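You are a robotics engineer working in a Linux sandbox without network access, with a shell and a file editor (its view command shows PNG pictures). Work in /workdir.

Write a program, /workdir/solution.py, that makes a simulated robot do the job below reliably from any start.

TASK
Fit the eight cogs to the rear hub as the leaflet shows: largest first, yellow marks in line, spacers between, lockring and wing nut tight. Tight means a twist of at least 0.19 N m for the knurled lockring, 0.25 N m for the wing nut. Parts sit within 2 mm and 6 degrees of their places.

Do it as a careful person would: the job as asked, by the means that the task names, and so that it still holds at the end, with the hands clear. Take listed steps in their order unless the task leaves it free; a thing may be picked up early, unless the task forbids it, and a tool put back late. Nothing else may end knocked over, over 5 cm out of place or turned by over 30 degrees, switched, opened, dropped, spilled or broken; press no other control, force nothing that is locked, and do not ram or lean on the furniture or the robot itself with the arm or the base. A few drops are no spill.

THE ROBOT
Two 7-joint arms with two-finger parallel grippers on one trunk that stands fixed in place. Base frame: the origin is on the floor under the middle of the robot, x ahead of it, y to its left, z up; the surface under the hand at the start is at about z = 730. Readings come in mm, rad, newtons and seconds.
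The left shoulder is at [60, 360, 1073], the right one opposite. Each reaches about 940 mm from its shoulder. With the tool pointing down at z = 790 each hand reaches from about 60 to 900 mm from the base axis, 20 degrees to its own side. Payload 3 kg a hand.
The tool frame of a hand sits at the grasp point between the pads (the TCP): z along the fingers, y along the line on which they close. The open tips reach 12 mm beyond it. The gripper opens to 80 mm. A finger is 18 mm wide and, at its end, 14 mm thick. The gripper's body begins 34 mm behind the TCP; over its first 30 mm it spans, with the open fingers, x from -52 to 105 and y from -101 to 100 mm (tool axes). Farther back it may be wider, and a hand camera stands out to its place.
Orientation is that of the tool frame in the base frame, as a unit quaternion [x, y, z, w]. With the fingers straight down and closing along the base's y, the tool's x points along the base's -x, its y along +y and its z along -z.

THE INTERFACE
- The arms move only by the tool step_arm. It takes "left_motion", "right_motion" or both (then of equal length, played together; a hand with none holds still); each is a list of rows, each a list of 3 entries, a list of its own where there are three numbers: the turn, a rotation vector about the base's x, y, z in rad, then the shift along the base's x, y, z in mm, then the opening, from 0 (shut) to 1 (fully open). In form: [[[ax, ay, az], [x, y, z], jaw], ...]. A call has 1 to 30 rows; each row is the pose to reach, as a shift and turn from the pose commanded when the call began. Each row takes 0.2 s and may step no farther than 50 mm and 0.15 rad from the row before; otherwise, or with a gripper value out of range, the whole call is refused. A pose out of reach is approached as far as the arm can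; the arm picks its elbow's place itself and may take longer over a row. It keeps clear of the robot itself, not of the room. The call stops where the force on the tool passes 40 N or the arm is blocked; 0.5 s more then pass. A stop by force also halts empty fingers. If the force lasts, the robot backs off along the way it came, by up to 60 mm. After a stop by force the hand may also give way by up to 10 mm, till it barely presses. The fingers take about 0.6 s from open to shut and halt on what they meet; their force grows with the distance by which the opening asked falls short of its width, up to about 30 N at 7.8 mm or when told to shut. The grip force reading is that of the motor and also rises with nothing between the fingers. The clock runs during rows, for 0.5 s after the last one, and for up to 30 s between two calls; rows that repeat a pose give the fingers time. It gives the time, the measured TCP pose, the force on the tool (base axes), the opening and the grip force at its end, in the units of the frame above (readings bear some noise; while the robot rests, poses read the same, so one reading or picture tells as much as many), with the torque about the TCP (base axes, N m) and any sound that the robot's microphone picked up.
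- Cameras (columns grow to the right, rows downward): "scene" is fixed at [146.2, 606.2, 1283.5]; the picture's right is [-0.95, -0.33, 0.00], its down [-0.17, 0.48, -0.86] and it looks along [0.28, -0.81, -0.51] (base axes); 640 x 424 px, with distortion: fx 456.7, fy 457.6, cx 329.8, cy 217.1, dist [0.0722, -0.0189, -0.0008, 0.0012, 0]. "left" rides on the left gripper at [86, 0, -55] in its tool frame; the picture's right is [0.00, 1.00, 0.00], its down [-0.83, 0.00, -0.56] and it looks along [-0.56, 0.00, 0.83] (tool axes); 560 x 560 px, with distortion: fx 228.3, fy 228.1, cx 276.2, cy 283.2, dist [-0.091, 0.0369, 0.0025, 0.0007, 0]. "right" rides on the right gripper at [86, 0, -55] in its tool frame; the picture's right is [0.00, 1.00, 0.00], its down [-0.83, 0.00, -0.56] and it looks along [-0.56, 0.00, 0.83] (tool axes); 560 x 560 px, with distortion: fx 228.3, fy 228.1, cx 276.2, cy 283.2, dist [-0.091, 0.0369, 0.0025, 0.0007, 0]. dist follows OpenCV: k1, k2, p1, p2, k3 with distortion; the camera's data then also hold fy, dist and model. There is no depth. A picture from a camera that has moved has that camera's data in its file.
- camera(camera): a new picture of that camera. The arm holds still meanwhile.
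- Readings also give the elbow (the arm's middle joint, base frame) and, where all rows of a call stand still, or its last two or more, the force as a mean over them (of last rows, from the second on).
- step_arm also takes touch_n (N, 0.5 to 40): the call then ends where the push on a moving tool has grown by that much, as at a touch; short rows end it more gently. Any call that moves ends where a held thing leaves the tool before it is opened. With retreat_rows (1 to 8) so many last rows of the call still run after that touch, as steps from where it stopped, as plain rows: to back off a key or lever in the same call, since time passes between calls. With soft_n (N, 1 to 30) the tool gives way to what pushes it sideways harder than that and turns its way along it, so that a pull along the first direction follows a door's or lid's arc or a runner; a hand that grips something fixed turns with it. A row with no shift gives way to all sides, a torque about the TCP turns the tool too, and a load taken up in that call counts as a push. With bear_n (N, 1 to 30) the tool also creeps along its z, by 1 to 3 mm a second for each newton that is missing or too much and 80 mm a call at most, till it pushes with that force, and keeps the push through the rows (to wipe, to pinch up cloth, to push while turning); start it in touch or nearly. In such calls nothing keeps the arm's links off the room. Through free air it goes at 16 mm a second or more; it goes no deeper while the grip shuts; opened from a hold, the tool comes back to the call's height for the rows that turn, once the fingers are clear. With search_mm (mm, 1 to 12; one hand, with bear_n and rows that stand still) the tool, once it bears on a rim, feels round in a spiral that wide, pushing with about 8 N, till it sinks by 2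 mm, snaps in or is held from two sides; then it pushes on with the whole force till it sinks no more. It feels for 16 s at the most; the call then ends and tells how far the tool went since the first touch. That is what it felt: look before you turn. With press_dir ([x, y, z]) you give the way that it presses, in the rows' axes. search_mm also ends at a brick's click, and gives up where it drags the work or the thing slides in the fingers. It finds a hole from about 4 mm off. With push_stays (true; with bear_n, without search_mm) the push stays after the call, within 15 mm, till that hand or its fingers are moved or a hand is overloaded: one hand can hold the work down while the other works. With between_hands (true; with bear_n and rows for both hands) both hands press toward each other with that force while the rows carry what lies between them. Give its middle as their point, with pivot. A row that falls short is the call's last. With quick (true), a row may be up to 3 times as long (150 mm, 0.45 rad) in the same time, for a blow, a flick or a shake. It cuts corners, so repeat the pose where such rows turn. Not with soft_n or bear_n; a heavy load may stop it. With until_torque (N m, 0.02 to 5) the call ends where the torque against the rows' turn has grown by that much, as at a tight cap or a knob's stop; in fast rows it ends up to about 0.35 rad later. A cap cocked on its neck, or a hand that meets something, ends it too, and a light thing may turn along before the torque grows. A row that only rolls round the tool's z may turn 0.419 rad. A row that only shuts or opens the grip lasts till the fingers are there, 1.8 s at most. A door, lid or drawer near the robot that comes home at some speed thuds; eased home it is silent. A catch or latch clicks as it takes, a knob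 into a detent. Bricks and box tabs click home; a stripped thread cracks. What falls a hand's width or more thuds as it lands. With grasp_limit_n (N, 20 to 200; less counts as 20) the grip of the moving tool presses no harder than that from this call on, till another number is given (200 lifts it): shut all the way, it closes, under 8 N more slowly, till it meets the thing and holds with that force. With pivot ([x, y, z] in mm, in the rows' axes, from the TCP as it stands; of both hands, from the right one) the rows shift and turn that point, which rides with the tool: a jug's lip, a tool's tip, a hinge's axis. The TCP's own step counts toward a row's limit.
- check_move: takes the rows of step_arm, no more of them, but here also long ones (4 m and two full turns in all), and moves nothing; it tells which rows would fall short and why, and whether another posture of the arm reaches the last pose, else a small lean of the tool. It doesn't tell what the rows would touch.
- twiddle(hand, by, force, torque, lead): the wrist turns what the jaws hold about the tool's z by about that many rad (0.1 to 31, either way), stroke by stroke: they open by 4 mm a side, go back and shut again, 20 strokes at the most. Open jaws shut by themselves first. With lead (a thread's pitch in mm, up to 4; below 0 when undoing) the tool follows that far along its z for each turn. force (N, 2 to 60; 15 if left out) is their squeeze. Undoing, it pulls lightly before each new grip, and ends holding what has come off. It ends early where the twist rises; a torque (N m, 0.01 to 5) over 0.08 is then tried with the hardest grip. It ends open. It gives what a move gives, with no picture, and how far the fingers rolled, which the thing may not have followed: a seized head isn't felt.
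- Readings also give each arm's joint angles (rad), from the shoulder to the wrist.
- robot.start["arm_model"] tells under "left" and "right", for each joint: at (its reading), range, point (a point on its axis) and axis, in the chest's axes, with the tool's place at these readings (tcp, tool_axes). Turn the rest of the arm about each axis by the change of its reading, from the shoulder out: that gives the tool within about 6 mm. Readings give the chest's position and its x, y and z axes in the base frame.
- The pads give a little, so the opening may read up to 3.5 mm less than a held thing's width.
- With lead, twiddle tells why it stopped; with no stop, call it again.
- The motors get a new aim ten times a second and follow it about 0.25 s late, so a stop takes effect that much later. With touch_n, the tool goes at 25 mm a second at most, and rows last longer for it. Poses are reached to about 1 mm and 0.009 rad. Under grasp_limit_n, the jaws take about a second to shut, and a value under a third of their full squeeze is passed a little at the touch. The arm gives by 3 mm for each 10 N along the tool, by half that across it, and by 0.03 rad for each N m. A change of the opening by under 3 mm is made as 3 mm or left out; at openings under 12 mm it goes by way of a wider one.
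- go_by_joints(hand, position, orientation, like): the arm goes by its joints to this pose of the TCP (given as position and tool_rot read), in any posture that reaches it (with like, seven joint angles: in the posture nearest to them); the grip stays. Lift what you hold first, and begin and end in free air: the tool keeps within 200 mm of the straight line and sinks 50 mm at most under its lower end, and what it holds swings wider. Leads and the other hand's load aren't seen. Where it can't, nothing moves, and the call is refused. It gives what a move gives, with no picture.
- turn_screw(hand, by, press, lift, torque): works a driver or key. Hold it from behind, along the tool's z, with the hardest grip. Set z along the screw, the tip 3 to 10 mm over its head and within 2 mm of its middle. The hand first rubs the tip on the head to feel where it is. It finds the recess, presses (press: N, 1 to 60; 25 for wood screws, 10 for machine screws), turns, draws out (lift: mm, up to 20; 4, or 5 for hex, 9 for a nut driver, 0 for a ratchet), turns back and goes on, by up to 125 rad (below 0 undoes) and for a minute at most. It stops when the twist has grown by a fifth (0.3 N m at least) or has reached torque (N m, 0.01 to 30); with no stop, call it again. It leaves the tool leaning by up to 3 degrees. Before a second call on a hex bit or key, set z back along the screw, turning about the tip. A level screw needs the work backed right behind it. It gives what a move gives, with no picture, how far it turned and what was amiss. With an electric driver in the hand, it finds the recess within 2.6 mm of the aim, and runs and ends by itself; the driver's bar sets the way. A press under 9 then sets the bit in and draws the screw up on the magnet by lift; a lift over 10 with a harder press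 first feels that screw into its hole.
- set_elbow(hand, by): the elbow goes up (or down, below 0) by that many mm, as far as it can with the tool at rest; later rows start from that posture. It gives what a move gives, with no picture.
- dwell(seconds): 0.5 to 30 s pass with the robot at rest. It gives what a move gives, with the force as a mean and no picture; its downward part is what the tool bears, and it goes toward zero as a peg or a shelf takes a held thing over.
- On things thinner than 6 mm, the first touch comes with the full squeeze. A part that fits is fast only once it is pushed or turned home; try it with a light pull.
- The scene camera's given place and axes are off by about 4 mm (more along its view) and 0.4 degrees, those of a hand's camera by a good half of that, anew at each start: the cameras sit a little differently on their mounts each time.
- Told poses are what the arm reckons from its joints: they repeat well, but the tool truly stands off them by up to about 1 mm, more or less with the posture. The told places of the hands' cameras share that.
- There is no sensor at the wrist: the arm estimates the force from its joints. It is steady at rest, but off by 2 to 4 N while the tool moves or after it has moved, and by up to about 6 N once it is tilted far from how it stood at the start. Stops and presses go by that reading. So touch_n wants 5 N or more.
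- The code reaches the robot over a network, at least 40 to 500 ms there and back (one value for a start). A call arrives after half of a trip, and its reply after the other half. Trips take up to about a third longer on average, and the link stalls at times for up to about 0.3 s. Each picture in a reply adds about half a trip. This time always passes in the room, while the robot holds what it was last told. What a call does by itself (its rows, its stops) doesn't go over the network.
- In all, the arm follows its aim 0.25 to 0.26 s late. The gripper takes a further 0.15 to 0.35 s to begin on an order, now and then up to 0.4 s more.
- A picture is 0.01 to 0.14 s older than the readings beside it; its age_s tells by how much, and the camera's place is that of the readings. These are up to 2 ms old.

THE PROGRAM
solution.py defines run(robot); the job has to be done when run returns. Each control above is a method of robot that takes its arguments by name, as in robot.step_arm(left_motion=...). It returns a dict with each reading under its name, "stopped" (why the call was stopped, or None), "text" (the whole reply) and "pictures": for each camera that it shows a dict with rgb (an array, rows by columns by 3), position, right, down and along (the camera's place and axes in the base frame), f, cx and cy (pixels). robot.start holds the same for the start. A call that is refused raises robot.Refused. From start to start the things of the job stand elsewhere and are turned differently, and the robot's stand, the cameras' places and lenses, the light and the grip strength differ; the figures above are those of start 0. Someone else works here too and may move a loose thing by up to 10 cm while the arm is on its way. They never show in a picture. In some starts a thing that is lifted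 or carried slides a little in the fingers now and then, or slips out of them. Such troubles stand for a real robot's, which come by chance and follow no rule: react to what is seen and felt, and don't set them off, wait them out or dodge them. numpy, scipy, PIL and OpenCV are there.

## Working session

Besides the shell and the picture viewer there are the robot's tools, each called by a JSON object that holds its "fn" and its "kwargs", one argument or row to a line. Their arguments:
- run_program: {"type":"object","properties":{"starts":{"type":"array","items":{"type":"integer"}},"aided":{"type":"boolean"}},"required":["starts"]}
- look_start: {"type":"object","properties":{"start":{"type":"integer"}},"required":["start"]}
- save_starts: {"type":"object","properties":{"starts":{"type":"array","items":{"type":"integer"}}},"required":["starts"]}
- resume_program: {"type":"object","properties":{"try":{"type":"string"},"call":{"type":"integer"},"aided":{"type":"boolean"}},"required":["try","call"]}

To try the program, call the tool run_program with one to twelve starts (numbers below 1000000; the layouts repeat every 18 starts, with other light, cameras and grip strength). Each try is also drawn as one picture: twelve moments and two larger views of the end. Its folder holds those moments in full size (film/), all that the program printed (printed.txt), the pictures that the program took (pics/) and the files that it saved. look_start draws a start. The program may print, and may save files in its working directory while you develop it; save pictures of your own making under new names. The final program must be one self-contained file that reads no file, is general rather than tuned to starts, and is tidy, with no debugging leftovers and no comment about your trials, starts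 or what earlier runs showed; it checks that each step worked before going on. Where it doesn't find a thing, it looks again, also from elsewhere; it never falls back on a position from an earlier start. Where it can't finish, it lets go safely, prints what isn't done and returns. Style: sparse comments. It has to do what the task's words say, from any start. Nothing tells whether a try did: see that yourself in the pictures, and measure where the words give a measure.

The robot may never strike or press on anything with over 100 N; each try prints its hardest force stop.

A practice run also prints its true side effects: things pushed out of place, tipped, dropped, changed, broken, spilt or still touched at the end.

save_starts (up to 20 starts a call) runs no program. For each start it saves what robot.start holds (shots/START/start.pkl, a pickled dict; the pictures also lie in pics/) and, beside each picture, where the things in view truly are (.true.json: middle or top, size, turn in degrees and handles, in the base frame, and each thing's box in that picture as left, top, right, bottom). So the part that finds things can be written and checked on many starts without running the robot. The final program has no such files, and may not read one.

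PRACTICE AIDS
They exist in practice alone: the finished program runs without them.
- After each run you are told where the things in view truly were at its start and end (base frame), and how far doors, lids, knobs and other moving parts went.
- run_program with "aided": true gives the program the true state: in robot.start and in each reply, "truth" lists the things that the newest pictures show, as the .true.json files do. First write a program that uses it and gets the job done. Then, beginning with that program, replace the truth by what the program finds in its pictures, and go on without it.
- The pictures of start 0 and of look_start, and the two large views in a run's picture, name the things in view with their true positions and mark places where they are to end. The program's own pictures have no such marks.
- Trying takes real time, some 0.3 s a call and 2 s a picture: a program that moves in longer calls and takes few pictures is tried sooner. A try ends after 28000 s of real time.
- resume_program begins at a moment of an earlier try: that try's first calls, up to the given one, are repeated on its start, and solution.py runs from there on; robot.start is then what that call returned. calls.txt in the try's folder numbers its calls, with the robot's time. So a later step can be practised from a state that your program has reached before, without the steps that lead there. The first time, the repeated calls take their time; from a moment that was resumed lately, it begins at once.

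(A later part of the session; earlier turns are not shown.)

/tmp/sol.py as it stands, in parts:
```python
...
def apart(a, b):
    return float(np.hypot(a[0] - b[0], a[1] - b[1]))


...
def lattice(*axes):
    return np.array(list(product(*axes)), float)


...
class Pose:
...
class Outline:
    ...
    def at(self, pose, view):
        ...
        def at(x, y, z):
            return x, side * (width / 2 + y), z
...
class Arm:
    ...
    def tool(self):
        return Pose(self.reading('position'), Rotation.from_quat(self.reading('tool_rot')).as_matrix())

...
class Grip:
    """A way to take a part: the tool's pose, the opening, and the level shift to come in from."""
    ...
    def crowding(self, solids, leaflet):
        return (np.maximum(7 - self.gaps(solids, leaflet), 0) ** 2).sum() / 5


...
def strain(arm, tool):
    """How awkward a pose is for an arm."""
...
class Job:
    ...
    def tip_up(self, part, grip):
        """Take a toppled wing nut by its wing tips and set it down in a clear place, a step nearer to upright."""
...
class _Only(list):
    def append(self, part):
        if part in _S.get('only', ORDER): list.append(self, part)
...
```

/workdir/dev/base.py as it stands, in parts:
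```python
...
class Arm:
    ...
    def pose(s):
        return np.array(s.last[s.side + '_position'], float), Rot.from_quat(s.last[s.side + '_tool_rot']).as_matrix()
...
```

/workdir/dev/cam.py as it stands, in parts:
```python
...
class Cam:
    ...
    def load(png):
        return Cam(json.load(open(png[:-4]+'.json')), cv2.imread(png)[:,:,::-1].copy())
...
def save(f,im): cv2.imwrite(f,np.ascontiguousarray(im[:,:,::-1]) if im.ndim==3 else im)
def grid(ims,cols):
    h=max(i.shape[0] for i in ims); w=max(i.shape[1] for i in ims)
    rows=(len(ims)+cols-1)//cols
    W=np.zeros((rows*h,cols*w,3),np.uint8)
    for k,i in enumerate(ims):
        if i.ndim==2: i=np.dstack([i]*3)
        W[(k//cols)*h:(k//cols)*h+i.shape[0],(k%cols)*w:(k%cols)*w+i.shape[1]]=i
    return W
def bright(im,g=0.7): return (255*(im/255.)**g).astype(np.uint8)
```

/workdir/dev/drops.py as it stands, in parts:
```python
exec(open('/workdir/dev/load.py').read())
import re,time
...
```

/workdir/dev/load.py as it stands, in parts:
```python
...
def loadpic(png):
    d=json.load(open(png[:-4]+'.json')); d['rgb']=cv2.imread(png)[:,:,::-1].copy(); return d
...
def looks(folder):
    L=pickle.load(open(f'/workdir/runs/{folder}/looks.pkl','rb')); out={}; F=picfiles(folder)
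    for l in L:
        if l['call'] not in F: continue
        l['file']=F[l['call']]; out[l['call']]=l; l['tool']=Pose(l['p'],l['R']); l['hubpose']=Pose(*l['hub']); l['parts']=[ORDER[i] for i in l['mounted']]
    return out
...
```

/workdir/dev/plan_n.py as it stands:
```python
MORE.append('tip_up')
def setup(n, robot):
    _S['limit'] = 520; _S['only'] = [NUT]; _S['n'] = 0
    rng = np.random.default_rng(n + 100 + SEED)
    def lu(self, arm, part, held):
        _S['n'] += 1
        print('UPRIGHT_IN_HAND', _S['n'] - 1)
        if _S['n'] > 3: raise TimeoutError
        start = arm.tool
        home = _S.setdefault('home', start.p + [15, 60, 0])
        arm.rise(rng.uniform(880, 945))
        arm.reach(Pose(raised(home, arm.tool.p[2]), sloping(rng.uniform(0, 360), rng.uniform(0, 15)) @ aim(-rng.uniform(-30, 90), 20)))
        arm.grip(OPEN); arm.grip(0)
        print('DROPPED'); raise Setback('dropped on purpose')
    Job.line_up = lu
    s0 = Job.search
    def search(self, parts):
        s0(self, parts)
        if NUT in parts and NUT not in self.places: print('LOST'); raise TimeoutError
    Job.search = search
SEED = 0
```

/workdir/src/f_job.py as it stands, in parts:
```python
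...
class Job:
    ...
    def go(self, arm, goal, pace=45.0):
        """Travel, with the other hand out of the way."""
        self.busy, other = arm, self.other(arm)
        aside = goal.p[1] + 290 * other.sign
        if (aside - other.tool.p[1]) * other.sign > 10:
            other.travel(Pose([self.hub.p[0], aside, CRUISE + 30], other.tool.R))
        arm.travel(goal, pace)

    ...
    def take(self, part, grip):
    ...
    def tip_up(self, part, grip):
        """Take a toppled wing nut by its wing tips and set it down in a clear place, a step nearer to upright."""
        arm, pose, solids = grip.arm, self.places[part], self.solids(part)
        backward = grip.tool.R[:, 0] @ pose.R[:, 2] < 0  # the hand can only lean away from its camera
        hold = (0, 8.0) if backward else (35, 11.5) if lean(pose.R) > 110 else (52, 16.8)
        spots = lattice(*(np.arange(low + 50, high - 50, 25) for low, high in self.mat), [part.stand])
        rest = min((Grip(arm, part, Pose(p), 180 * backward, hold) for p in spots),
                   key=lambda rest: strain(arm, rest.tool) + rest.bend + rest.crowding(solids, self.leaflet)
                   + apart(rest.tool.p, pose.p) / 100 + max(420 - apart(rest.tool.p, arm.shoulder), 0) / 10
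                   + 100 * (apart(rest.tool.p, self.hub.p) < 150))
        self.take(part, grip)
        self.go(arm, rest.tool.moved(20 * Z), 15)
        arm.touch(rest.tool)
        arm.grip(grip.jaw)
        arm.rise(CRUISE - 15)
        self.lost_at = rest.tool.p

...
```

{"fn": "run_program", "kwargs": {
  "starts": [4,5,7,9,14,0],
  "aided": true
}}

```text
start 4: the program ran to its end; ended at 293 s after 196 calls; force stops 0; side effects: none; picture: runs/040_start4/film.png
truly, at the start (base frame, mm): twenty-one tooth cog middle [445.0, 150.0, 762.0], turned -80.0 degrees; cog spacer middle [550.0, -190.0, 756.0], turned -90.0 degrees; nineteen tooth cog middle [340.0, 245.0, 762.0], turned -115.0 degrees; cog spacer middle [550.0, -270.0, 756.0], turned -90.0 degrees; seventeen tooth cog middle [560.0, 150.0, 762.0], turned -60.0 degrees; cog spacer middle [550.0, -350.0, 756.0], turned -90.0 degrees; sixteen tooth cog middle [560.0, 255.0, 762.0], turned -105.0 degrees; cog spacer middle [475.0, -230.0, 756.0], turned -90.0 degrees; fifteen tooth cog middle [332.0, 135.0, 762.0], turned -90.0 degrees; cog spacer middle [475.0, -310.0, 756.0], turned -90.0 degrees; fourteen tooth cog middle [445.0, 260.0, 762.0], turned -70.0 degrees; cog spacer middle [475.0, -390.0, 756.0], turned -90.0 degrees; thirteen tooth cog middle [560.0, 55.0, 762.0], turned -125.0 degrees; cog spacer middle [400.0, -190.0, 756.0], turned -90.0 degrees; twelve tooth cog middle [445.0, 47.0, 762.0], turned -75.0 degrees; axle sleeve middle [265.0, -247.0, 739.0], turned 88.0 degrees
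truly, at the end (base frame, mm): twenty-one tooth cog middle [445.0, 150.0, 762.0], turned -80.0 degrees; cog spacer middle [550.0, -190.0, 756.0], turned -90.0 degrees; nineteen tooth cog middle [340.0, 245.0, 762.0], turned -115.0 degrees; cog spacer middle [550.0, -270.0, 756.0], turned -90.0 degrees; seventeen tooth cog middle [560.0, 150.0, 762.0], turned -60.0 degrees; cog spacer middle [531.0, -350.0, 757.0], turned -82.0 degrees; sixteen tooth cog middle [560.0, 255.0, 762.0], turned -105.0 degrees; cog spacer middle [475.0, -230.0, 756.0], turned -90.0 degrees; fifteen tooth cog middle [332.0, 135.0, 762.0], turned -90.0 degrees; cog spacer middle [475.0, -310.0, 756.0], turned -90.0 degrees; fourteen tooth cog middle [445.0, 260.0, 762.0], turned -70.0 degrees; cog spacer middle [475.0, -390.0, 756.0], turned -90.0 degrees; thirteen tooth cog middle [560.0, 55.0, 762.0], turned -125.0 degrees; cog spacer middle [400.0, -190.0, 756.0], turned -90.0 degrees; twelve tooth cog middle [445.0, 47.0, 762.0], turned -75.0 degrees; axle sleeve middle [265.0, -247.0, 739.0], turned 88.0 degrees

start 5: the program ran to its end; ended at 227 s after 160 calls; force stops 0; side effects: none; picture: runs/040_start5/film.png
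truly, at the start (base frame, mm): twenty-one tooth cog middle [445.0, 50.0, 762.0], turned -80.0 degrees; cog spacer middle [550.0, -290.0, 756.0], turned -90.0 degrees; nineteen tooth cog middle [340.0, 145.0, 762.0], turned -115.0 degrees; cog spacer middle [550.0, -370.0, 756.0], turned -90.0 degrees; seventeen tooth cog middle [560.0, 50.0, 762.0], turned -60.0 degrees; cog spacer middle [550.0, -450.0, 756.0], turned -90.0 degrees; sixteen tooth cog middle [560.0, 155.0, 762.0], turned -105.0 degrees; cog spacer middle [475.0, -330.0, 756.0], turned -90.0 degrees; fifteen tooth cog middle [332.0, 35.0, 762.0], turned -90.0 degrees; cog spacer middle [475.0, -410.0, 756.0], turned -90.0 degrees; fourteen tooth cog middle [445.0, 160.0, 762.0], turned -70.0 degrees; cog spacer middle [475.0, -490.0, 756.0], turned -90.0 degrees; thirteen tooth cog middle [560.0, -45.0, 762.0], turned -125.0 degrees; cog spacer middle [400.0, -290.0, 756.0], turned -90.0 degrees; twelve tooth cog middle [445.0, -53.0, 762.0], turned -75.0 degrees; axle sleeve middle [578.0, -242.0, 748.0], turned 41.0 degrees
truly, at the end (base frame, mm): twenty-one tooth cog middle [445.0, 50.0, 762.0], turned -80.0 degrees; cog spacer middle [550.0, -290.0, 756.0], turned -90.0 degrees; nineteen tooth cog middle [340.0, 145.0, 762.0], turned -115.0 degrees; cog spacer middle [550.0, -370.0, 756.0], turned -90.0 degrees; seventeen tooth cog middle [560.0, 50.0, 762.0], turned -60.0 degrees; cog spacer middle [550.0, -450.0, 756.0], turned -90.0 degrees; sixteen tooth cog middle [560.0, 155.0, 762.0], turned -105.0 degrees; cog spacer middle [475.0, -330.0, 756.0], turned -90.0 degrees; fifteen tooth cog middle [332.0, 35.0, 762.0], turned -90.0 degrees; cog spacer middle [475.0, -410.0, 756.0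], turned -90.0 degrees; fourteen tooth cog middle [445.0, 160.0, 762.0], turned -70.0 degrees; cog spacer middle [475.0, -490.0, 756.0], turned -90.0 degrees; thirteen tooth cog middle [560.0, -45.0, 762.0], turned -125.0 degrees; cog spacer middle [400.0, -290.0, 756.0], turned -90.0 degrees; twelve tooth cog middle [445.0, -53.0, 762.0], turned -75.0 degrees; axle sleeve middle [578.0, -242.0, 748.0], turned 40.0 degrees

start 7: the program ran to its end; ended at 166 s after 119 calls; force stops 0; side effects: none; picture: runs/040_start7/film.png
truly, at the start (base frame, mm): twenty-one tooth cog middle [545.0, 200.0, 762.0], turned -80.0 degrees; cog spacer middle [650.0, -140.0, 756.0], turned -90.0 degrees; nineteen tooth cog middle [440.0, 295.0, 762.0], turned -115.0 degrees; cog spacer middle [650.0, -220.0, 756.0], turned -90.0 degrees; seventeen tooth cog middle [660.0, 200.0, 762.0], turned -60.0 degrees; cog spacer middle [650.0, -300.0, 756.0], turned -90.0 degrees; sixteen tooth cog middle [660.0, 305.0, 762.0], turned -105.0 degrees; cog spacer middle [575.0, -180.0, 756.0], turned -90.0 degrees; fifteen tooth cog middle [432.0, 185.0, 762.0], turned -90.0 degrees; cog spacer middle [575.0, -260.0, 756.0], turned -90.0 degrees; fourteen tooth cog middle [545.0, 310.0, 762.0], turned -70.0 degrees; cog spacer middle [575.0, -340.0, 756.0], turned -90.0 degrees; thirteen tooth cog middle [660.0, 105.0, 762.0], turned -125.0 degrees; cog spacer middle [500.0, -140.0, 756.0], turned -90.0 degrees; twelve tooth cog middle [545.0, 97.0, 762.0], turned -75.0 degrees; axle sleeve middle [658.0, -40.0, 748.0], turned -79.0 degrees
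truly, at the end (base frame, mm): twenty-one tooth cog middle [545.0, 200.0, 762.0], turned -80.0 degrees; cog spacer middle [650.0, -140.0, 756.0], turned -90.0 degrees; nineteen tooth cog middle [440.0, 295.0, 762.0], turned -115.0 degrees; cog spacer middle [650.0, -220.0, 756.0], turned -90.0 degrees; seventeen tooth cog middle [660.0, 200.0, 762.0], turned -60.0 degrees; cog spacer middle [650.0, -300.0, 756.0], turned -90.0 degrees; sixteen tooth cog middle [660.0, 305.0, 762.0], turned -105.0 degrees; cog spacer middle [575.0, -180.0, 756.0], turned -90.0 degrees; fifteen tooth cog middle [432.0, 185.0, 762.0], turned -90.0 degrees; cog spacer middle [575.0, -260.0, 756.0], turned -93.0 degrees; fourteen tooth cog middle [545.0, 310.0, 762.0], turned -70.0 degrees; cog spacer middle [575.0, -340.0, 756.0], turned -90.0 degrees; thirteen tooth cog middle [660.0, 105.0, 762.0], turned -125.0 degrees; cog spacer middle [500.0, -140.0, 756.0], turned -90.0 degrees; twelve tooth cog middle [545.0, 97.0, 762.0], turned -75.0 degrees; axle sleeve middle [658.0, -40.0, 748.0], turned -79.0 degrees

start 9: the program ran to its end; ended at 225 s after 135 calls; force stops 0; side effects: none; picture: runs/040_start9/film.png
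truly, at the start (base frame, mm): twenty-one tooth cog middle [445.0, 150.0, 762.0], turned -80.0 degrees; cog spacer middle [550.0, -190.0, 756.0], turned -90.0 degrees; nineteen tooth cog middle [340.0, 245.0, 762.0], turned -115.0 degrees; cog spacer middle [550.0, -270.0, 756.0], turned -90.0 degrees; seventeen tooth cog middle [560.0, 150.0, 762.0], turned -60.0 degrees; cog spacer middle [550.0, -350.0, 756.0], turned -90.0 degrees; sixteen tooth cog middle [560.0, 255.0, 762.0], turned -105.0 degrees; cog spacer middle [475.0, -230.0, 756.0], turned -90.0 degrees; fifteen tooth cog middle [332.0, 135.0, 762.0], turned -90.0 degrees; cog spacer middle [475.0, -310.0, 756.0], turned -90.0 degrees; fourteen tooth cog middle [445.0, 260.0, 762.0], turned -70.0 degrees; cog spacer middle [475.0, -390.0, 756.0], turned -90.0 degrees; thirteen tooth cog middle [560.0, 55.0, 762.0], turned -125.0 degrees; cog spacer middle [400.0, -190.0, 756.0], turned -90.0 degrees; twelve tooth cog middle [445.0, 47.0, 762.0], turned -75.0 degrees; axle sleeve middle [318.0, -201.0, 748.0], turned 1.0 degrees
truly, at the end (base frame, mm): twenty-one tooth cog middle [445.0, 150.0, 762.0], turned -80.0 degrees; cog spacer middle [550.0, -190.0, 756.0], turned -90.0 degrees; nineteen tooth cog middle [340.0, 245.0, 762.0], turned -115.0 degrees; cog spacer middle [550.0, -270.0, 756.0], turned -90.0 degrees; seventeen tooth cog middle [560.0, 150.0, 762.0], turned -60.0 degrees; cog spacer middle [550.0, -350.0, 756.0], turned -90.0 degrees; sixteen tooth cog middle [560.0, 255.0, 762.0], turned -105.0 degrees; cog spacer middle [475.0, -230.0, 756.0], turned -90.0 degrees; fifteen tooth cog middle [332.0, 135.0, 762.0], turned -90.0 degrees; cog spacer middle [475.0, -310.0, 756.0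], turned -90.0 degrees; fourteen tooth cog middle [445.0, 260.0, 762.0], turned -70.0 degrees; cog spacer middle [475.0, -390.0, 756.0], turned -90.0 degrees; thirteen tooth cog middle [560.0, 55.0, 762.0], turned -125.0 degrees; cog spacer middle [400.0, -190.0, 756.0], turned -90.0 degrees; twelve tooth cog middle [445.0, 47.0, 762.0], turned -75.0 degrees; axle sleeve middle [315.0, -198.0, 748.0], turned 6.0 degrees

start 14: the program ran to its end; ended at 177 s after 117 calls; force stops 0; side effects: none; picture: runs/040_start14/film.png
truly, at the start (base frame, mm): twenty-one tooth cog middle [445.0, 200.0, 762.0], turned -80.0 degrees; cog spacer middle [550.0, -140.0, 756.0], turned -90.0 degrees; nineteen tooth cog middle [340.0, 295.0, 762.0], turned -115.0 degrees; cog spacer middle [550.0, -220.0, 756.0], turned -90.0 degrees; seventeen tooth cog middle [560.0, 200.0, 762.0], turned -60.0 degrees; cog spacer middle [550.0, -300.0, 756.0], turned -90.0 degrees; sixteen tooth cog middle [560.0, 305.0, 762.0], turned -105.0 degrees; cog spacer middle [475.0, -180.0, 756.0], turned -90.0 degrees; fifteen tooth cog middle [332.0, 185.0, 762.0], turned -90.0 degrees; cog spacer middle [475.0, -260.0, 756.0], turned -90.0 degrees; fourteen tooth cog middle [445.0, 310.0, 762.0], turned -70.0 degrees; cog spacer middle [475.0, -340.0, 756.0], turned -90.0 degrees; thirteen tooth cog middle [560.0, 105.0, 762.0], turned -125.0 degrees; cog spacer middle [400.0, -140.0, 756.0], turned -90.0 degrees; twelve tooth cog middle [445.0, 97.0, 762.0], turned -75.0 degrees; axle sleeve middle [376.0, 255.0, 748.0], turned 104.0 degrees
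truly, at the end (base frame, mm): twenty-one tooth cog middle [445.0, 200.0, 762.0], turned -80.0 degrees; cog spacer middle [550.0, -140.0, 756.0], turned -90.0 degrees; nineteen tooth cog middle [340.0, 295.0, 762.0], turned -115.0 degrees; cog spacer middle [550.0, -220.0, 756.0], turned -90.0 degrees; seventeen tooth cog middle [560.0, 200.0, 762.0], turned -60.0 degrees; cog spacer middle [550.0, -300.0, 756.0], turned -90.0 degrees; sixteen tooth cog middle [560.0, 305.0, 762.0], turned -105.0 degrees; cog spacer middle [469.0, -180.0, 759.0], turned -91.0 degrees; fifteen tooth cog middle [332.0, 185.0, 762.0], turned -90.0 degrees; cog spacer middle [475.0, -260.0, 756.0], turned -90.0 degrees; fourteen tooth cog middle [445.0, 310.0, 762.0], turned -70.0 degrees; cog spacer middle [475.0, -340.0, 756.0], turned -90.0 degrees; thirteen tooth cog middle [560.0, 105.0, 762.0], turned -125.0 degrees; cog spacer middle [400.0, -140.0, 756.0], turned -90.0 degrees; twelve tooth cog middle [445.0, 97.0, 762.0], turned -75.0 degrees; axle sleeve middle [376.0, 255.0, 748.0], turned 104.0 degrees

start 0: the program ran to its end; ended at 154 s after 102 calls; force stops 0; side effects: none; picture: runs/040_start0/film.png
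truly, at the start (base frame, mm): twenty-one tooth cog middle [445.0, 50.0, 762.0], turned -80.0 degrees; cog spacer middle [550.0, -290.0, 756.0], turned -90.0 degrees; nineteen tooth cog middle [340.0, 145.0, 762.0], turned -115.0 degrees; cog spacer middle [550.0, -370.0, 756.0], turned -90.0 degrees; seventeen tooth cog middle [560.0, 50.0, 762.0], turned -60.0 degrees; cog spacer middle [550.0, -450.0, 756.0], turned -90.0 degrees; sixteen tooth cog middle [560.0, 155.0, 762.0], turned -105.0 degrees; cog spacer middle [475.0, -330.0, 756.0], turned -90.0 degrees; fifteen tooth cog middle [332.0, 35.0, 762.0], turned -90.0 degrees; cog spacer middle [475.0, -410.0, 756.0], turned -90.0 degrees; fourteen tooth cog middle [445.0, 160.0, 762.0], turned -70.0 degrees; cog spacer middle [475.0, -490.0, 756.0], turned -90.0 degrees; thirteen tooth cog middle [560.0, -45.0, 762.0], turned -125.0 degrees; cog spacer middle [400.0, -290.0, 756.0], turned -90.0 degrees; twelve tooth cog middle [445.0, -53.0, 762.0], turned -75.0 degrees; axle sleeve middle [309.0, -126.0, 748.0], turned 16.0 degrees
truly, at the end (base frame, mm): twenty-one tooth cog middle [445.0, 50.0, 762.0], turned -80.0 degrees; cog spacer middle [550.0, -290.0, 756.0], turned -90.0 degrees; nineteen tooth cog middle [340.0, 145.0, 762.0], turned -115.0 degrees; cog spacer middle [550.0, -370.0, 756.0], turned -90.0 degrees; seventeen tooth cog middle [560.0, 50.0, 762.0], turned -60.0 degrees; cog spacer middle [550.0, -450.0, 756.0], turned -90.0 degrees; sixteen tooth cog middle [560.0, 155.0, 762.0], turned -105.0 degrees; cog spacer middle [475.0, -330.0, 756.0], turned -90.0 degrees; fifteen tooth cog middle [332.0, 35.0, 762.0], turned -90.0 degrees; cog spacer middle [475.0, -410.0, 756.0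], turned -90.0 degrees; fourteen tooth cog middle [445.0, 160.0, 762.0], turned -70.0 degrees; cog spacer middle [475.0, -490.0, 756.0], turned -90.0 degrees; thirteen tooth cog middle [560.0, -45.0, 762.0], turned -125.0 degrees; cog spacer middle [401.0, -289.0, 757.0], turned -89.0 degrees; twelve tooth cog middle [445.0, -53.0, 762.0], turned -75.0 degrees; axle sleeve middle [309.0, -126.0, 748.0], turned 16.0 degrees
```

```bash
cd /workdir; for d in runs/040_start*; do echo "-- $d"; grep -E "UPRIGHT_IN|LOST|pin wing|! mount|> tip_up|heard|Not fitted|limit at|Error" $d/log.txt | grep -v "dropped on purpose" | sed -E 's/ +/ /g; s/^ ?[0-9.]+ //; s/pin wing nut (\S+) P\((\S+) (\S+) (\S+) \S+ (\S+)\).*/pin \1 \5/; s/> tip_up.*/TIP/; s/\. [lr] .*heard: ([a-z]*).*/\1/; s/UPRIGHT_IN_HAND/UP/' | tr '\n' ';'; echo; done
```

```text
-- runs/040_start0
#17 pin 0.78 l0.0;#21 UP 0;#24 thud;#102 LOST;
-- runs/040_start14
#18 pin 0.77 l0.0;#22 UP 0;#25 thud;#41 pin 0.70 l90.1;#41 TIP;#117 LOST;
-- runs/040_start4
#67 pin 0.70 l0.0;#71 UP 0;#73 thud;#73 ! mount it slipped out of the fingers;#88 pin 0.70 l86.8;#88 TIP;#111 pin 0.71 l91.8;#111 TIP;#196 LOST;
-- runs/040_start5
#17 pin 0.80 l0.0;#21 UP 0;#24 thud;#40 pin 0.74 l0.0;#44 UP 1;#47 thud;#63 pin 0.70 l92.1;#63 TIP;#67 ! mount the fingers did not close on it;#73 pin 0.14 l94.7;#77 pin 0.70 l93.5;#77 TIP;#160 LOST;
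-- runs/040_start7
#18 pin 0.80 l0.0;#22 UP 0;#25 thud;#49 pin 0.72 l91.7;#49 TIP;#50 ! mount the fingers met something beside it;#119 LOST;
-- runs/040_start9
#18 pin 0.78 l0.0;#22 UP 0;#25 thud;#41 pin 0.60 l129.0;#41 TIP;#60 pin 0.67 l92.4;#60 TIP;#65 ! mount it slipped out of the fingers;#135 LOST;
```

```bash
cd /workdir; dev/lg 040_start14 41 62 170; cat > /tmp/t4.py <<'E'
exec(open('/workdir/dev/load.py').read())
ims=[]
for d,c0 in (('0',25),('14',50),('4',118),('5',84),('7',52),('9',66)):
    L=looks('040_start'+d); k=[c for c in L if c>c0][:2]
    for c in k:
        im=bright(loadpic(L[c]['file'])['rgb'],0.6).copy(); cv2.putText(im,f'{d} #{c}',(5,20),0,0.7,(0,255,0)); ims.append(im[:420])
save('/tmp/o.png',grid(ims,4))
E
python3 /tmp/t4.py
```

```text
 72.1 #41 pin wing nut 0.70 P(314.0 -225.2 749.6 y-122.2 l90.1) true []
 72.1 #41 < approach Grip(right 303.5 -218.5 752.1 y-32.2 t0.7 ((0, 0.0), 0))
 72.1 #41 > tip_up wing nut Grip(right 303.5 -218.5 752.1 y-32.2 t0.7 ((0, 0.0), 0))
 76.3 #42 . r 10 303.1 -218.5 752.1 y-32.0 t1.0 w 69.4 g 0.0 F [-0.6, -1.1, -0.7] Tz -0.1 q7 1.8 {touch_n: 8} 
 78.6 #43 . r 3 302.9 -218.2 752.1 y-32.0 t1.0 w 54.2 g 18.4 F [-0.5, -1.1, -0.8] Tz -0.11 q7 1.8 {grasp_limit_n: 20} 
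 79.8 #44 . r 3 302.9 -218.2 752.1 y-32.0 t1.0 w 53.8 g 29.8 F [-0.6, -1.1, -0.7] Tz -0.1 q7 1.8 {grasp_limit_n: 200} 
 81.3 #45 . r 4 303.2 -218.2 767.6 y-32.0 t3.4 w 53.8 g 29.5 F [-0.5, 0.1, -4.8] Tz -0.1 q7 1.6 
 84.1 #46 . r 11 303.0 -218.2 930.9 y-31.9 t7.5 w 53.8 g 30.3 F [1.3, -0.9, -2.2] Tz -0.1 q7 0.8 
 86.8 #47 . r 10 441.0 -178.8 950.0 y-0.3 t51.4 w 53.8 g 30.4 F [-0.1, -3.1, -1.4] Tz -0.32 q7 0.3 
 90.2 #48 . r 14 442.1 -179.2 781.7 y-0.1 t52.0 w 53.8 g 30.3 F [1.0, -2.4, 1.5] Tz -0.28 q7 0.3 
 91.7 #49 . r 4 441.1 -178.7 761.9 y0.5 t52.5 w 53.8 g 30.2 F [-0.4, -4.4, 4.6] Tz -0.24 q7 0.3 {touch_n: 8} 
 93.1 #50 . r 3 441.3 -178.6 761.2 y0.5 t52.5 w 69.8 g 0.0 F [0.7, -3.9, 1.5] Tz -0.29 q7 0.3 
 94.5 #51 . r 4 440.7 -179.1 934.7 y0.4 t52.3 w 69.8 g 0.0 F [2.9, -4.0, -0.9] Tz -0.42 q7 0.3 
 94.5 #51 < tip_up None
 94.5 #51 > search [wing nut]
 95.8 #52 . r 3 481.8 -219.4 950.7 y-0.2 t34.2 w 69.8 g 0.0 F [-1.1, -1.6, -0.7] Tz -0.06 q7 0.3 
 97.2 #53 . r 4 481.0 -218.6 869.6 y-0.1 t33.8 w 69.8 g 0.0 F [0.2, -2.0, 0.0] Tz -0.2 q7 0.3 
 98.5 #55 . r 2 480.2 -218.2 931.0 y-0.1 t33.7 w 69.8 g 0.2 F [0.1, -1.6, -0.2] Tz -0.13 q7 0.3 
 100.0 #56 . r 4 481.3 -139.1 929.3 y-0.0 t34.3 w 69.8 g 0.1 F [0.2, -1.3, -0.7] Tz -0.12 q7 0.4 
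 100.0 #57 > take_stock [v,v] [[291,591],[-329,-29]] [wing nut]
 100.0 #57 < take_stock None wit:0.87(451 -178 745)
 100.0 #57 < search None
 100.0 #57 > search [wing nut]
 102.6 #58 . r 2 481.8 -219.0 950.7 y0.0 t33.8 w 69.8 g 0.1 F [1.2, -2.5, -0.3] Tz -0.22 q7 0.3 
 104.0 #59 . r 4 480.6 -219.0 869.3 y0.0 t33.9 w 69.8 g 0.0 F [1.8, -1.3, -1.6] Tz -0.13 q7 0.3 
 105.4 #61 . r 2 480.8 -219.0 930.0 y0.0 t33.9 w 69.8 g 0.0 F [1.4, -1.9, -0.7] Tz -0.22 q7 0.3 
 106.9 #62 . r 4 481.1 -139.1 930.1 y0.1 t34.0 w 69.8 g 0.1 F [0.7, -1.7, 1.4] Tz -0.07 q7 0.4 
```

View /tmp/o.png

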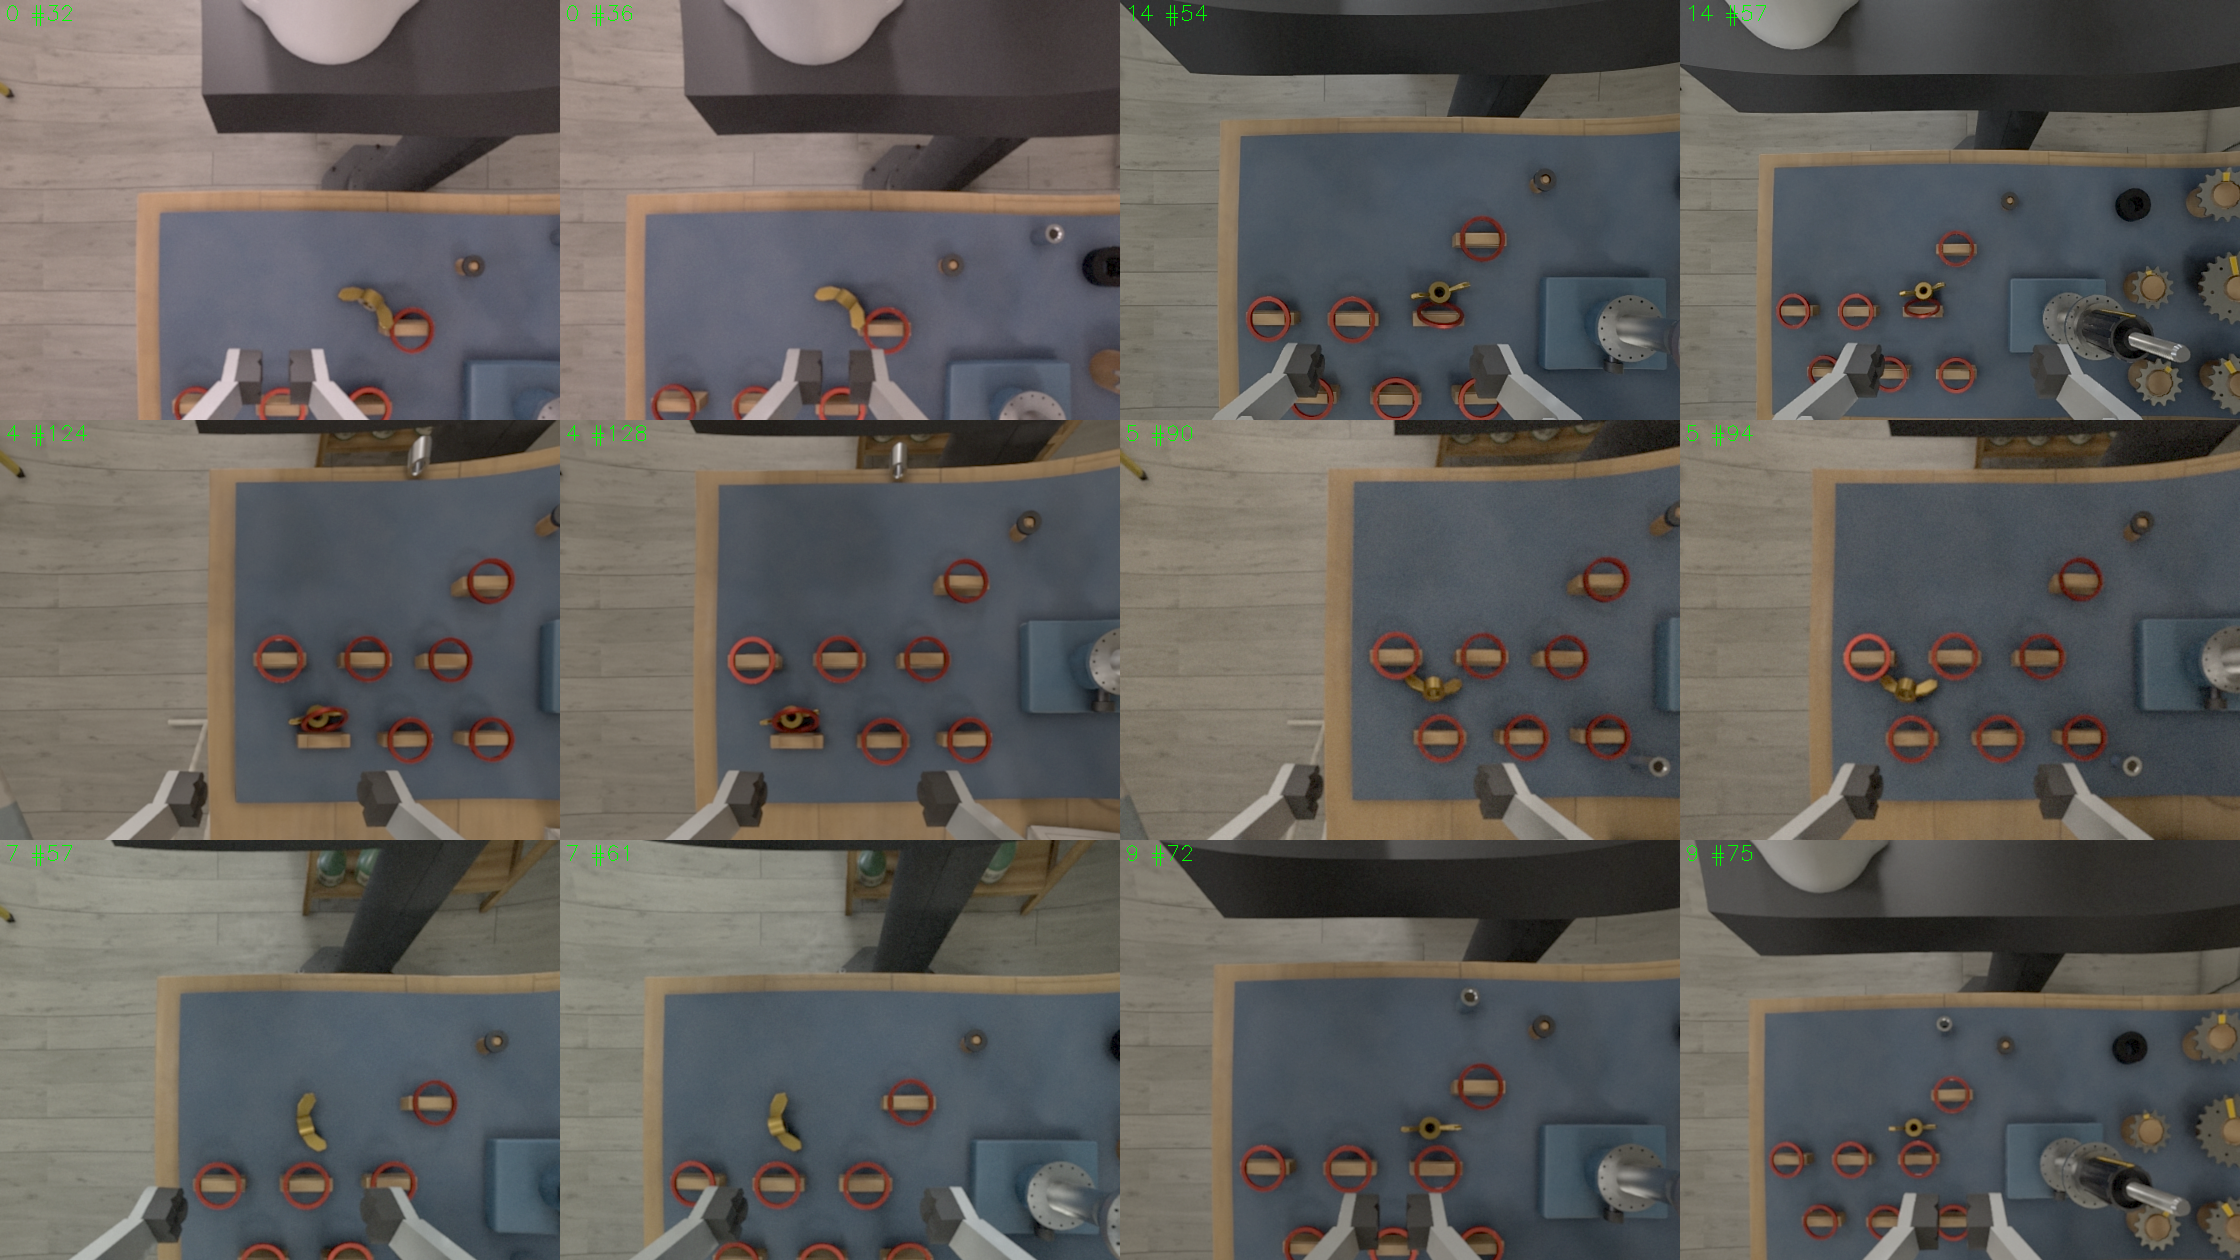

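```bash
cd /workdir; dev/lg 040_start7 49 51 200; dev/lg 040_start5 63 68 200; python3 - <<'E'
f='src/f_job.py'; s=open(f).read()
a=s.index("        spots = lattice(*(np.arange(low + 50"); b=s.index("        self.take(part, grip)\n        self.go(arm, rest.tool")
s=s[:a]+'''
        def drawbacks(rest):
            room = min(apart(rest.tool.p, centre) - radius for centre, radius, _ in solids)
            return (strain(arm, rest.tool) + rest.bend + rest.crowding(solids, self.leaflet) + max(70 - room, 0) / 2
                    + apart(rest.tool.p, pose.p) / 100 + 100 * (apart(rest.tool.p, self.hub.p) < 150))

        spots = lattice(*(np.arange(low + 50, high - 50, 25) for low, high in self.mat), [part.stand])
        rest = min((Grip(arm, part, Pose(p), 180 * backward, hold) for p in spots), key=drawbacks)
'''+s[b:]
open(f,'w').write(s)
E
sed -n '/def tip_up/,/lost_at/p' src/f_job.py
cat > /tmp/t4.py <<'E'
exec(open('/workdir/dev/load.py').read())
ims=[]
for d,c,p in (('7',49,None),('5',63,None),('5',73,None),('5',77,None)):
    L=looks('040_start'+d); im=bright(loadpic(L[c]['file'])['rgb'],0.6).copy(); cv2.putText(im,f'{d} #{c}',(5,20),0,0.7,(0,255,0)); ims.append(im[:420])
save('/tmp/o.png',grid(ims,2))
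E
python3 /tmp/t4.py
```

```text
 76.6 #49 pin wing nut 0.72 P(520.2 -260.1 749.6 y-166.1 l91.7) true []
 76.6 #49 < approach Grip(right 517.2 -248.0 751.5 y-75.8 t0.0 ((0, 0.0), 0))
 76.6 #49 > tip_up wing nut Grip(right 517.2 -248.0 751.5 y-75.8 t0.0 ((0, 0.0), 0))
 80.3 #50 . r 10 517.7 -248.1 770.0 y-74.3 t0.4 w 70.5 g 0.0 F [0.5, -1.1, -1.4] Tz -0.18 q7 1.4 {touch_n: 8} ["STOP 8 (right hand): the force on the tool changed by as much as was asked; the commande
 80.3 #50 ! take the fingers met something beside it
 80.3 #50 ! tip_up the fingers met something beside it
 80.3 #50 ! mount the fingers met something beside it
 80.3 #50 wing nut: the fingers met something beside it
 81.5 #51 . l 3 629.7 285.2 950.1 y0.1 t33.8 w 80.0 g 0.1 F [0.1, 0.7, 1.5] Tz -0.08 q7 0.1 
 95.1 #63 pin wing nut 0.70 P(326.8 -399.0 749.6 y-67.5 l92.1) true []
 95.1 #63 < approach Grip(right 315.3 -403.9 755.4 y22.9 t6.6 ((0, 0.0), 0))
 95.1 #63 > tip_up wing nut Grip(right 315.3 -403.9 755.4 y22.9 t6.6 ((0, 0.0), 0))
 99.2 #64 . r 10 315.2 -403.8 756.1 y23.0 t7.5 w 69.4 g 0.1 F [0.1, -2.4, 0.9] Tz 0.03 q7 -0.9 {touch_n: 8} 
 102.4 #65 . r 3 317.9 -404.9 760.2 y22.9 t7.3 w 34.6 g 18.2 F [4.1, -5.9, 15.8] Tz 0.01 q7 -0.9 {grasp_limit_n: 20} 
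 103.6 #66 . r 3 317.4 -404.8 760.1 y22.7 t7.4 w 34.3 g 24.5 F [4.4, -3.9, 14.3] Tz -0.05 q7 -1.0 {grasp_limit_n: 200} 
 106.8 #67 . r 3 317.6 -404.9 761.5 y22.9 t7.4 w 70.2 g 0.0 F [0.8, 0.0, -0.2] Tz 0.0 q7 -1.0 
 106.8 #67 ! take the fingers did not close on it
 106.8 #67 ! tip_up the fingers did not close on it
 106.8 #67 ! mount the fingers did not close on it
 106.8 #67 wing nut: the fingers did not close on it
 108.0 #68 . l 3 529.6 135.0 950.1 y-0.2 t34.1 w 79.9 g 0.3 F [1.5, -0.2, 1.6] Tz 0.31 q7 0.3 
    def tip_up(self, part, grip):
        """Take a toppled wing nut by its wing tips and set it down in a clear place, a step nearer to upright."""
        arm, pose, solids = grip.arm, self.places[part], self.solids(part)
        backward = grip.tool.R[:, 0] @ pose.R[:, 2] < 0  # the hand can only lean away from its camera
        hold = (0, 8.0) if backward else (35, 11.5) if lean(pose.R) > 110 else (52, 16.8)

        def drawbacks(rest):
            room = min(apart(rest.tool.p, centre) - radius for centre, radius, _ in solids)
            return (strain(arm, rest.tool) + rest.bend + rest.crowding(solids, self.leaflet) + max(70 - room, 0) / 2
                    + apart(rest.tool.p, pose.p) / 100 + 100 * (apart(rest.tool.p, self.hub.p) < 150))

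        spots = lattice(*(np.arange(low + 50, high - 50, 25) for low, high in self.mat), [part.stand])
        rest = min((Grip(arm, part, Pose(p), 180 * backward, hold) for p in spots), key=drawbacks)
        self.take(part, grip)
        self.go(arm, rest.tool.moved(20 * Z), 15)
        arm.touch(rest.tool)
        arm.grip(grip.jaw)
        arm.rise(CRUISE - 15)
        self.lost_at = rest.tool.p
```

View /tmp/o.png

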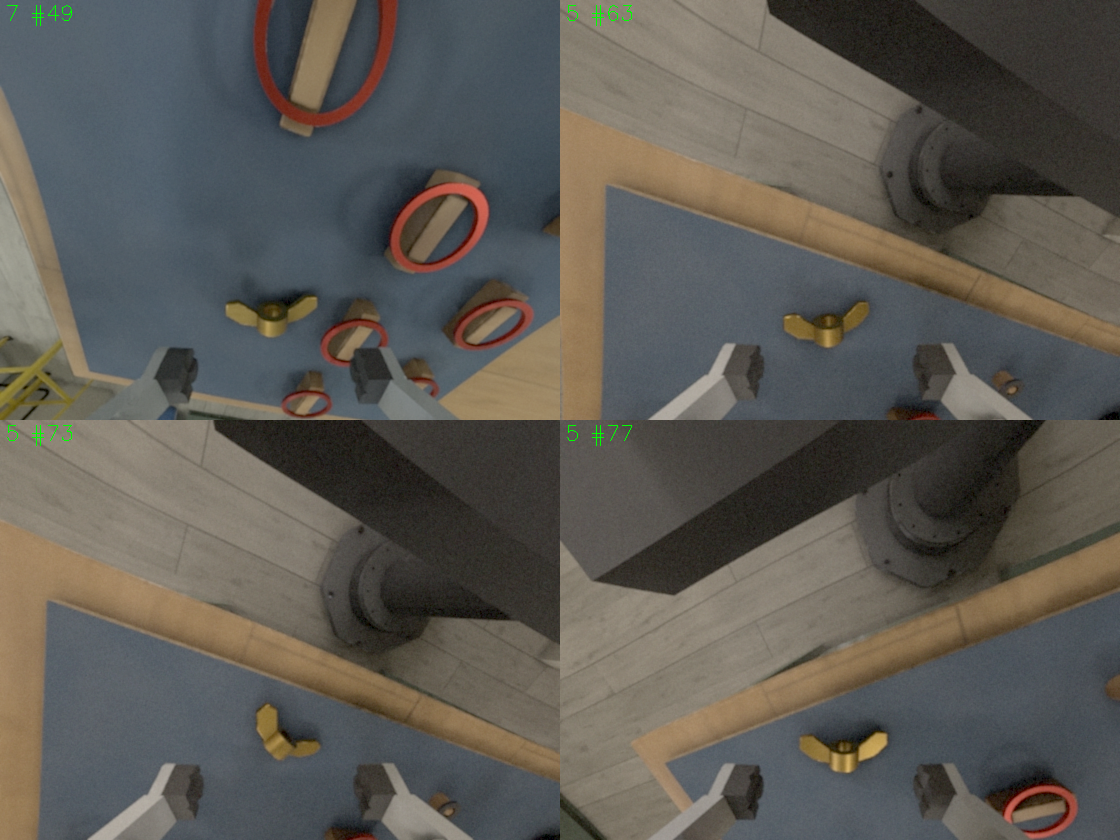

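```bash
cd /workdir; sed -i 's/^SEED = 0/SEED = 1/' dev/plan_n.py; dev/mk dev/plan_n.py; cat > dev/nt <<'E'
#!/bin/bash
for d in /workdir/runs/$1*; do echo "-- $(basename $d)"; grep -E "UPRIGHT_IN|LOST|pin wing|! mount|> tip_up|heard|Not fitted|limit at|Error" $d/log.txt | grep -v "dropped on purpose" | sed -E 's/ +/ /g; s/^ ?[0-9.]+ //; s/pin wing nut (\S+) P\((\S+) (\S+) (\S+) \S+ (\S+)\).*/pin \1 \5/; s/> tip_up.*/TIP/; s/\. [lr] .*heard: ([a-z]*).*/\1/; s/\. [lr] .*limit at.*/FORCE/; s/UPRIGHT_IN_HAND/UP/' | tr '\n' ';'; echo; done
E
chmod +x dev/nt
```

```text
1788 solution.py
```

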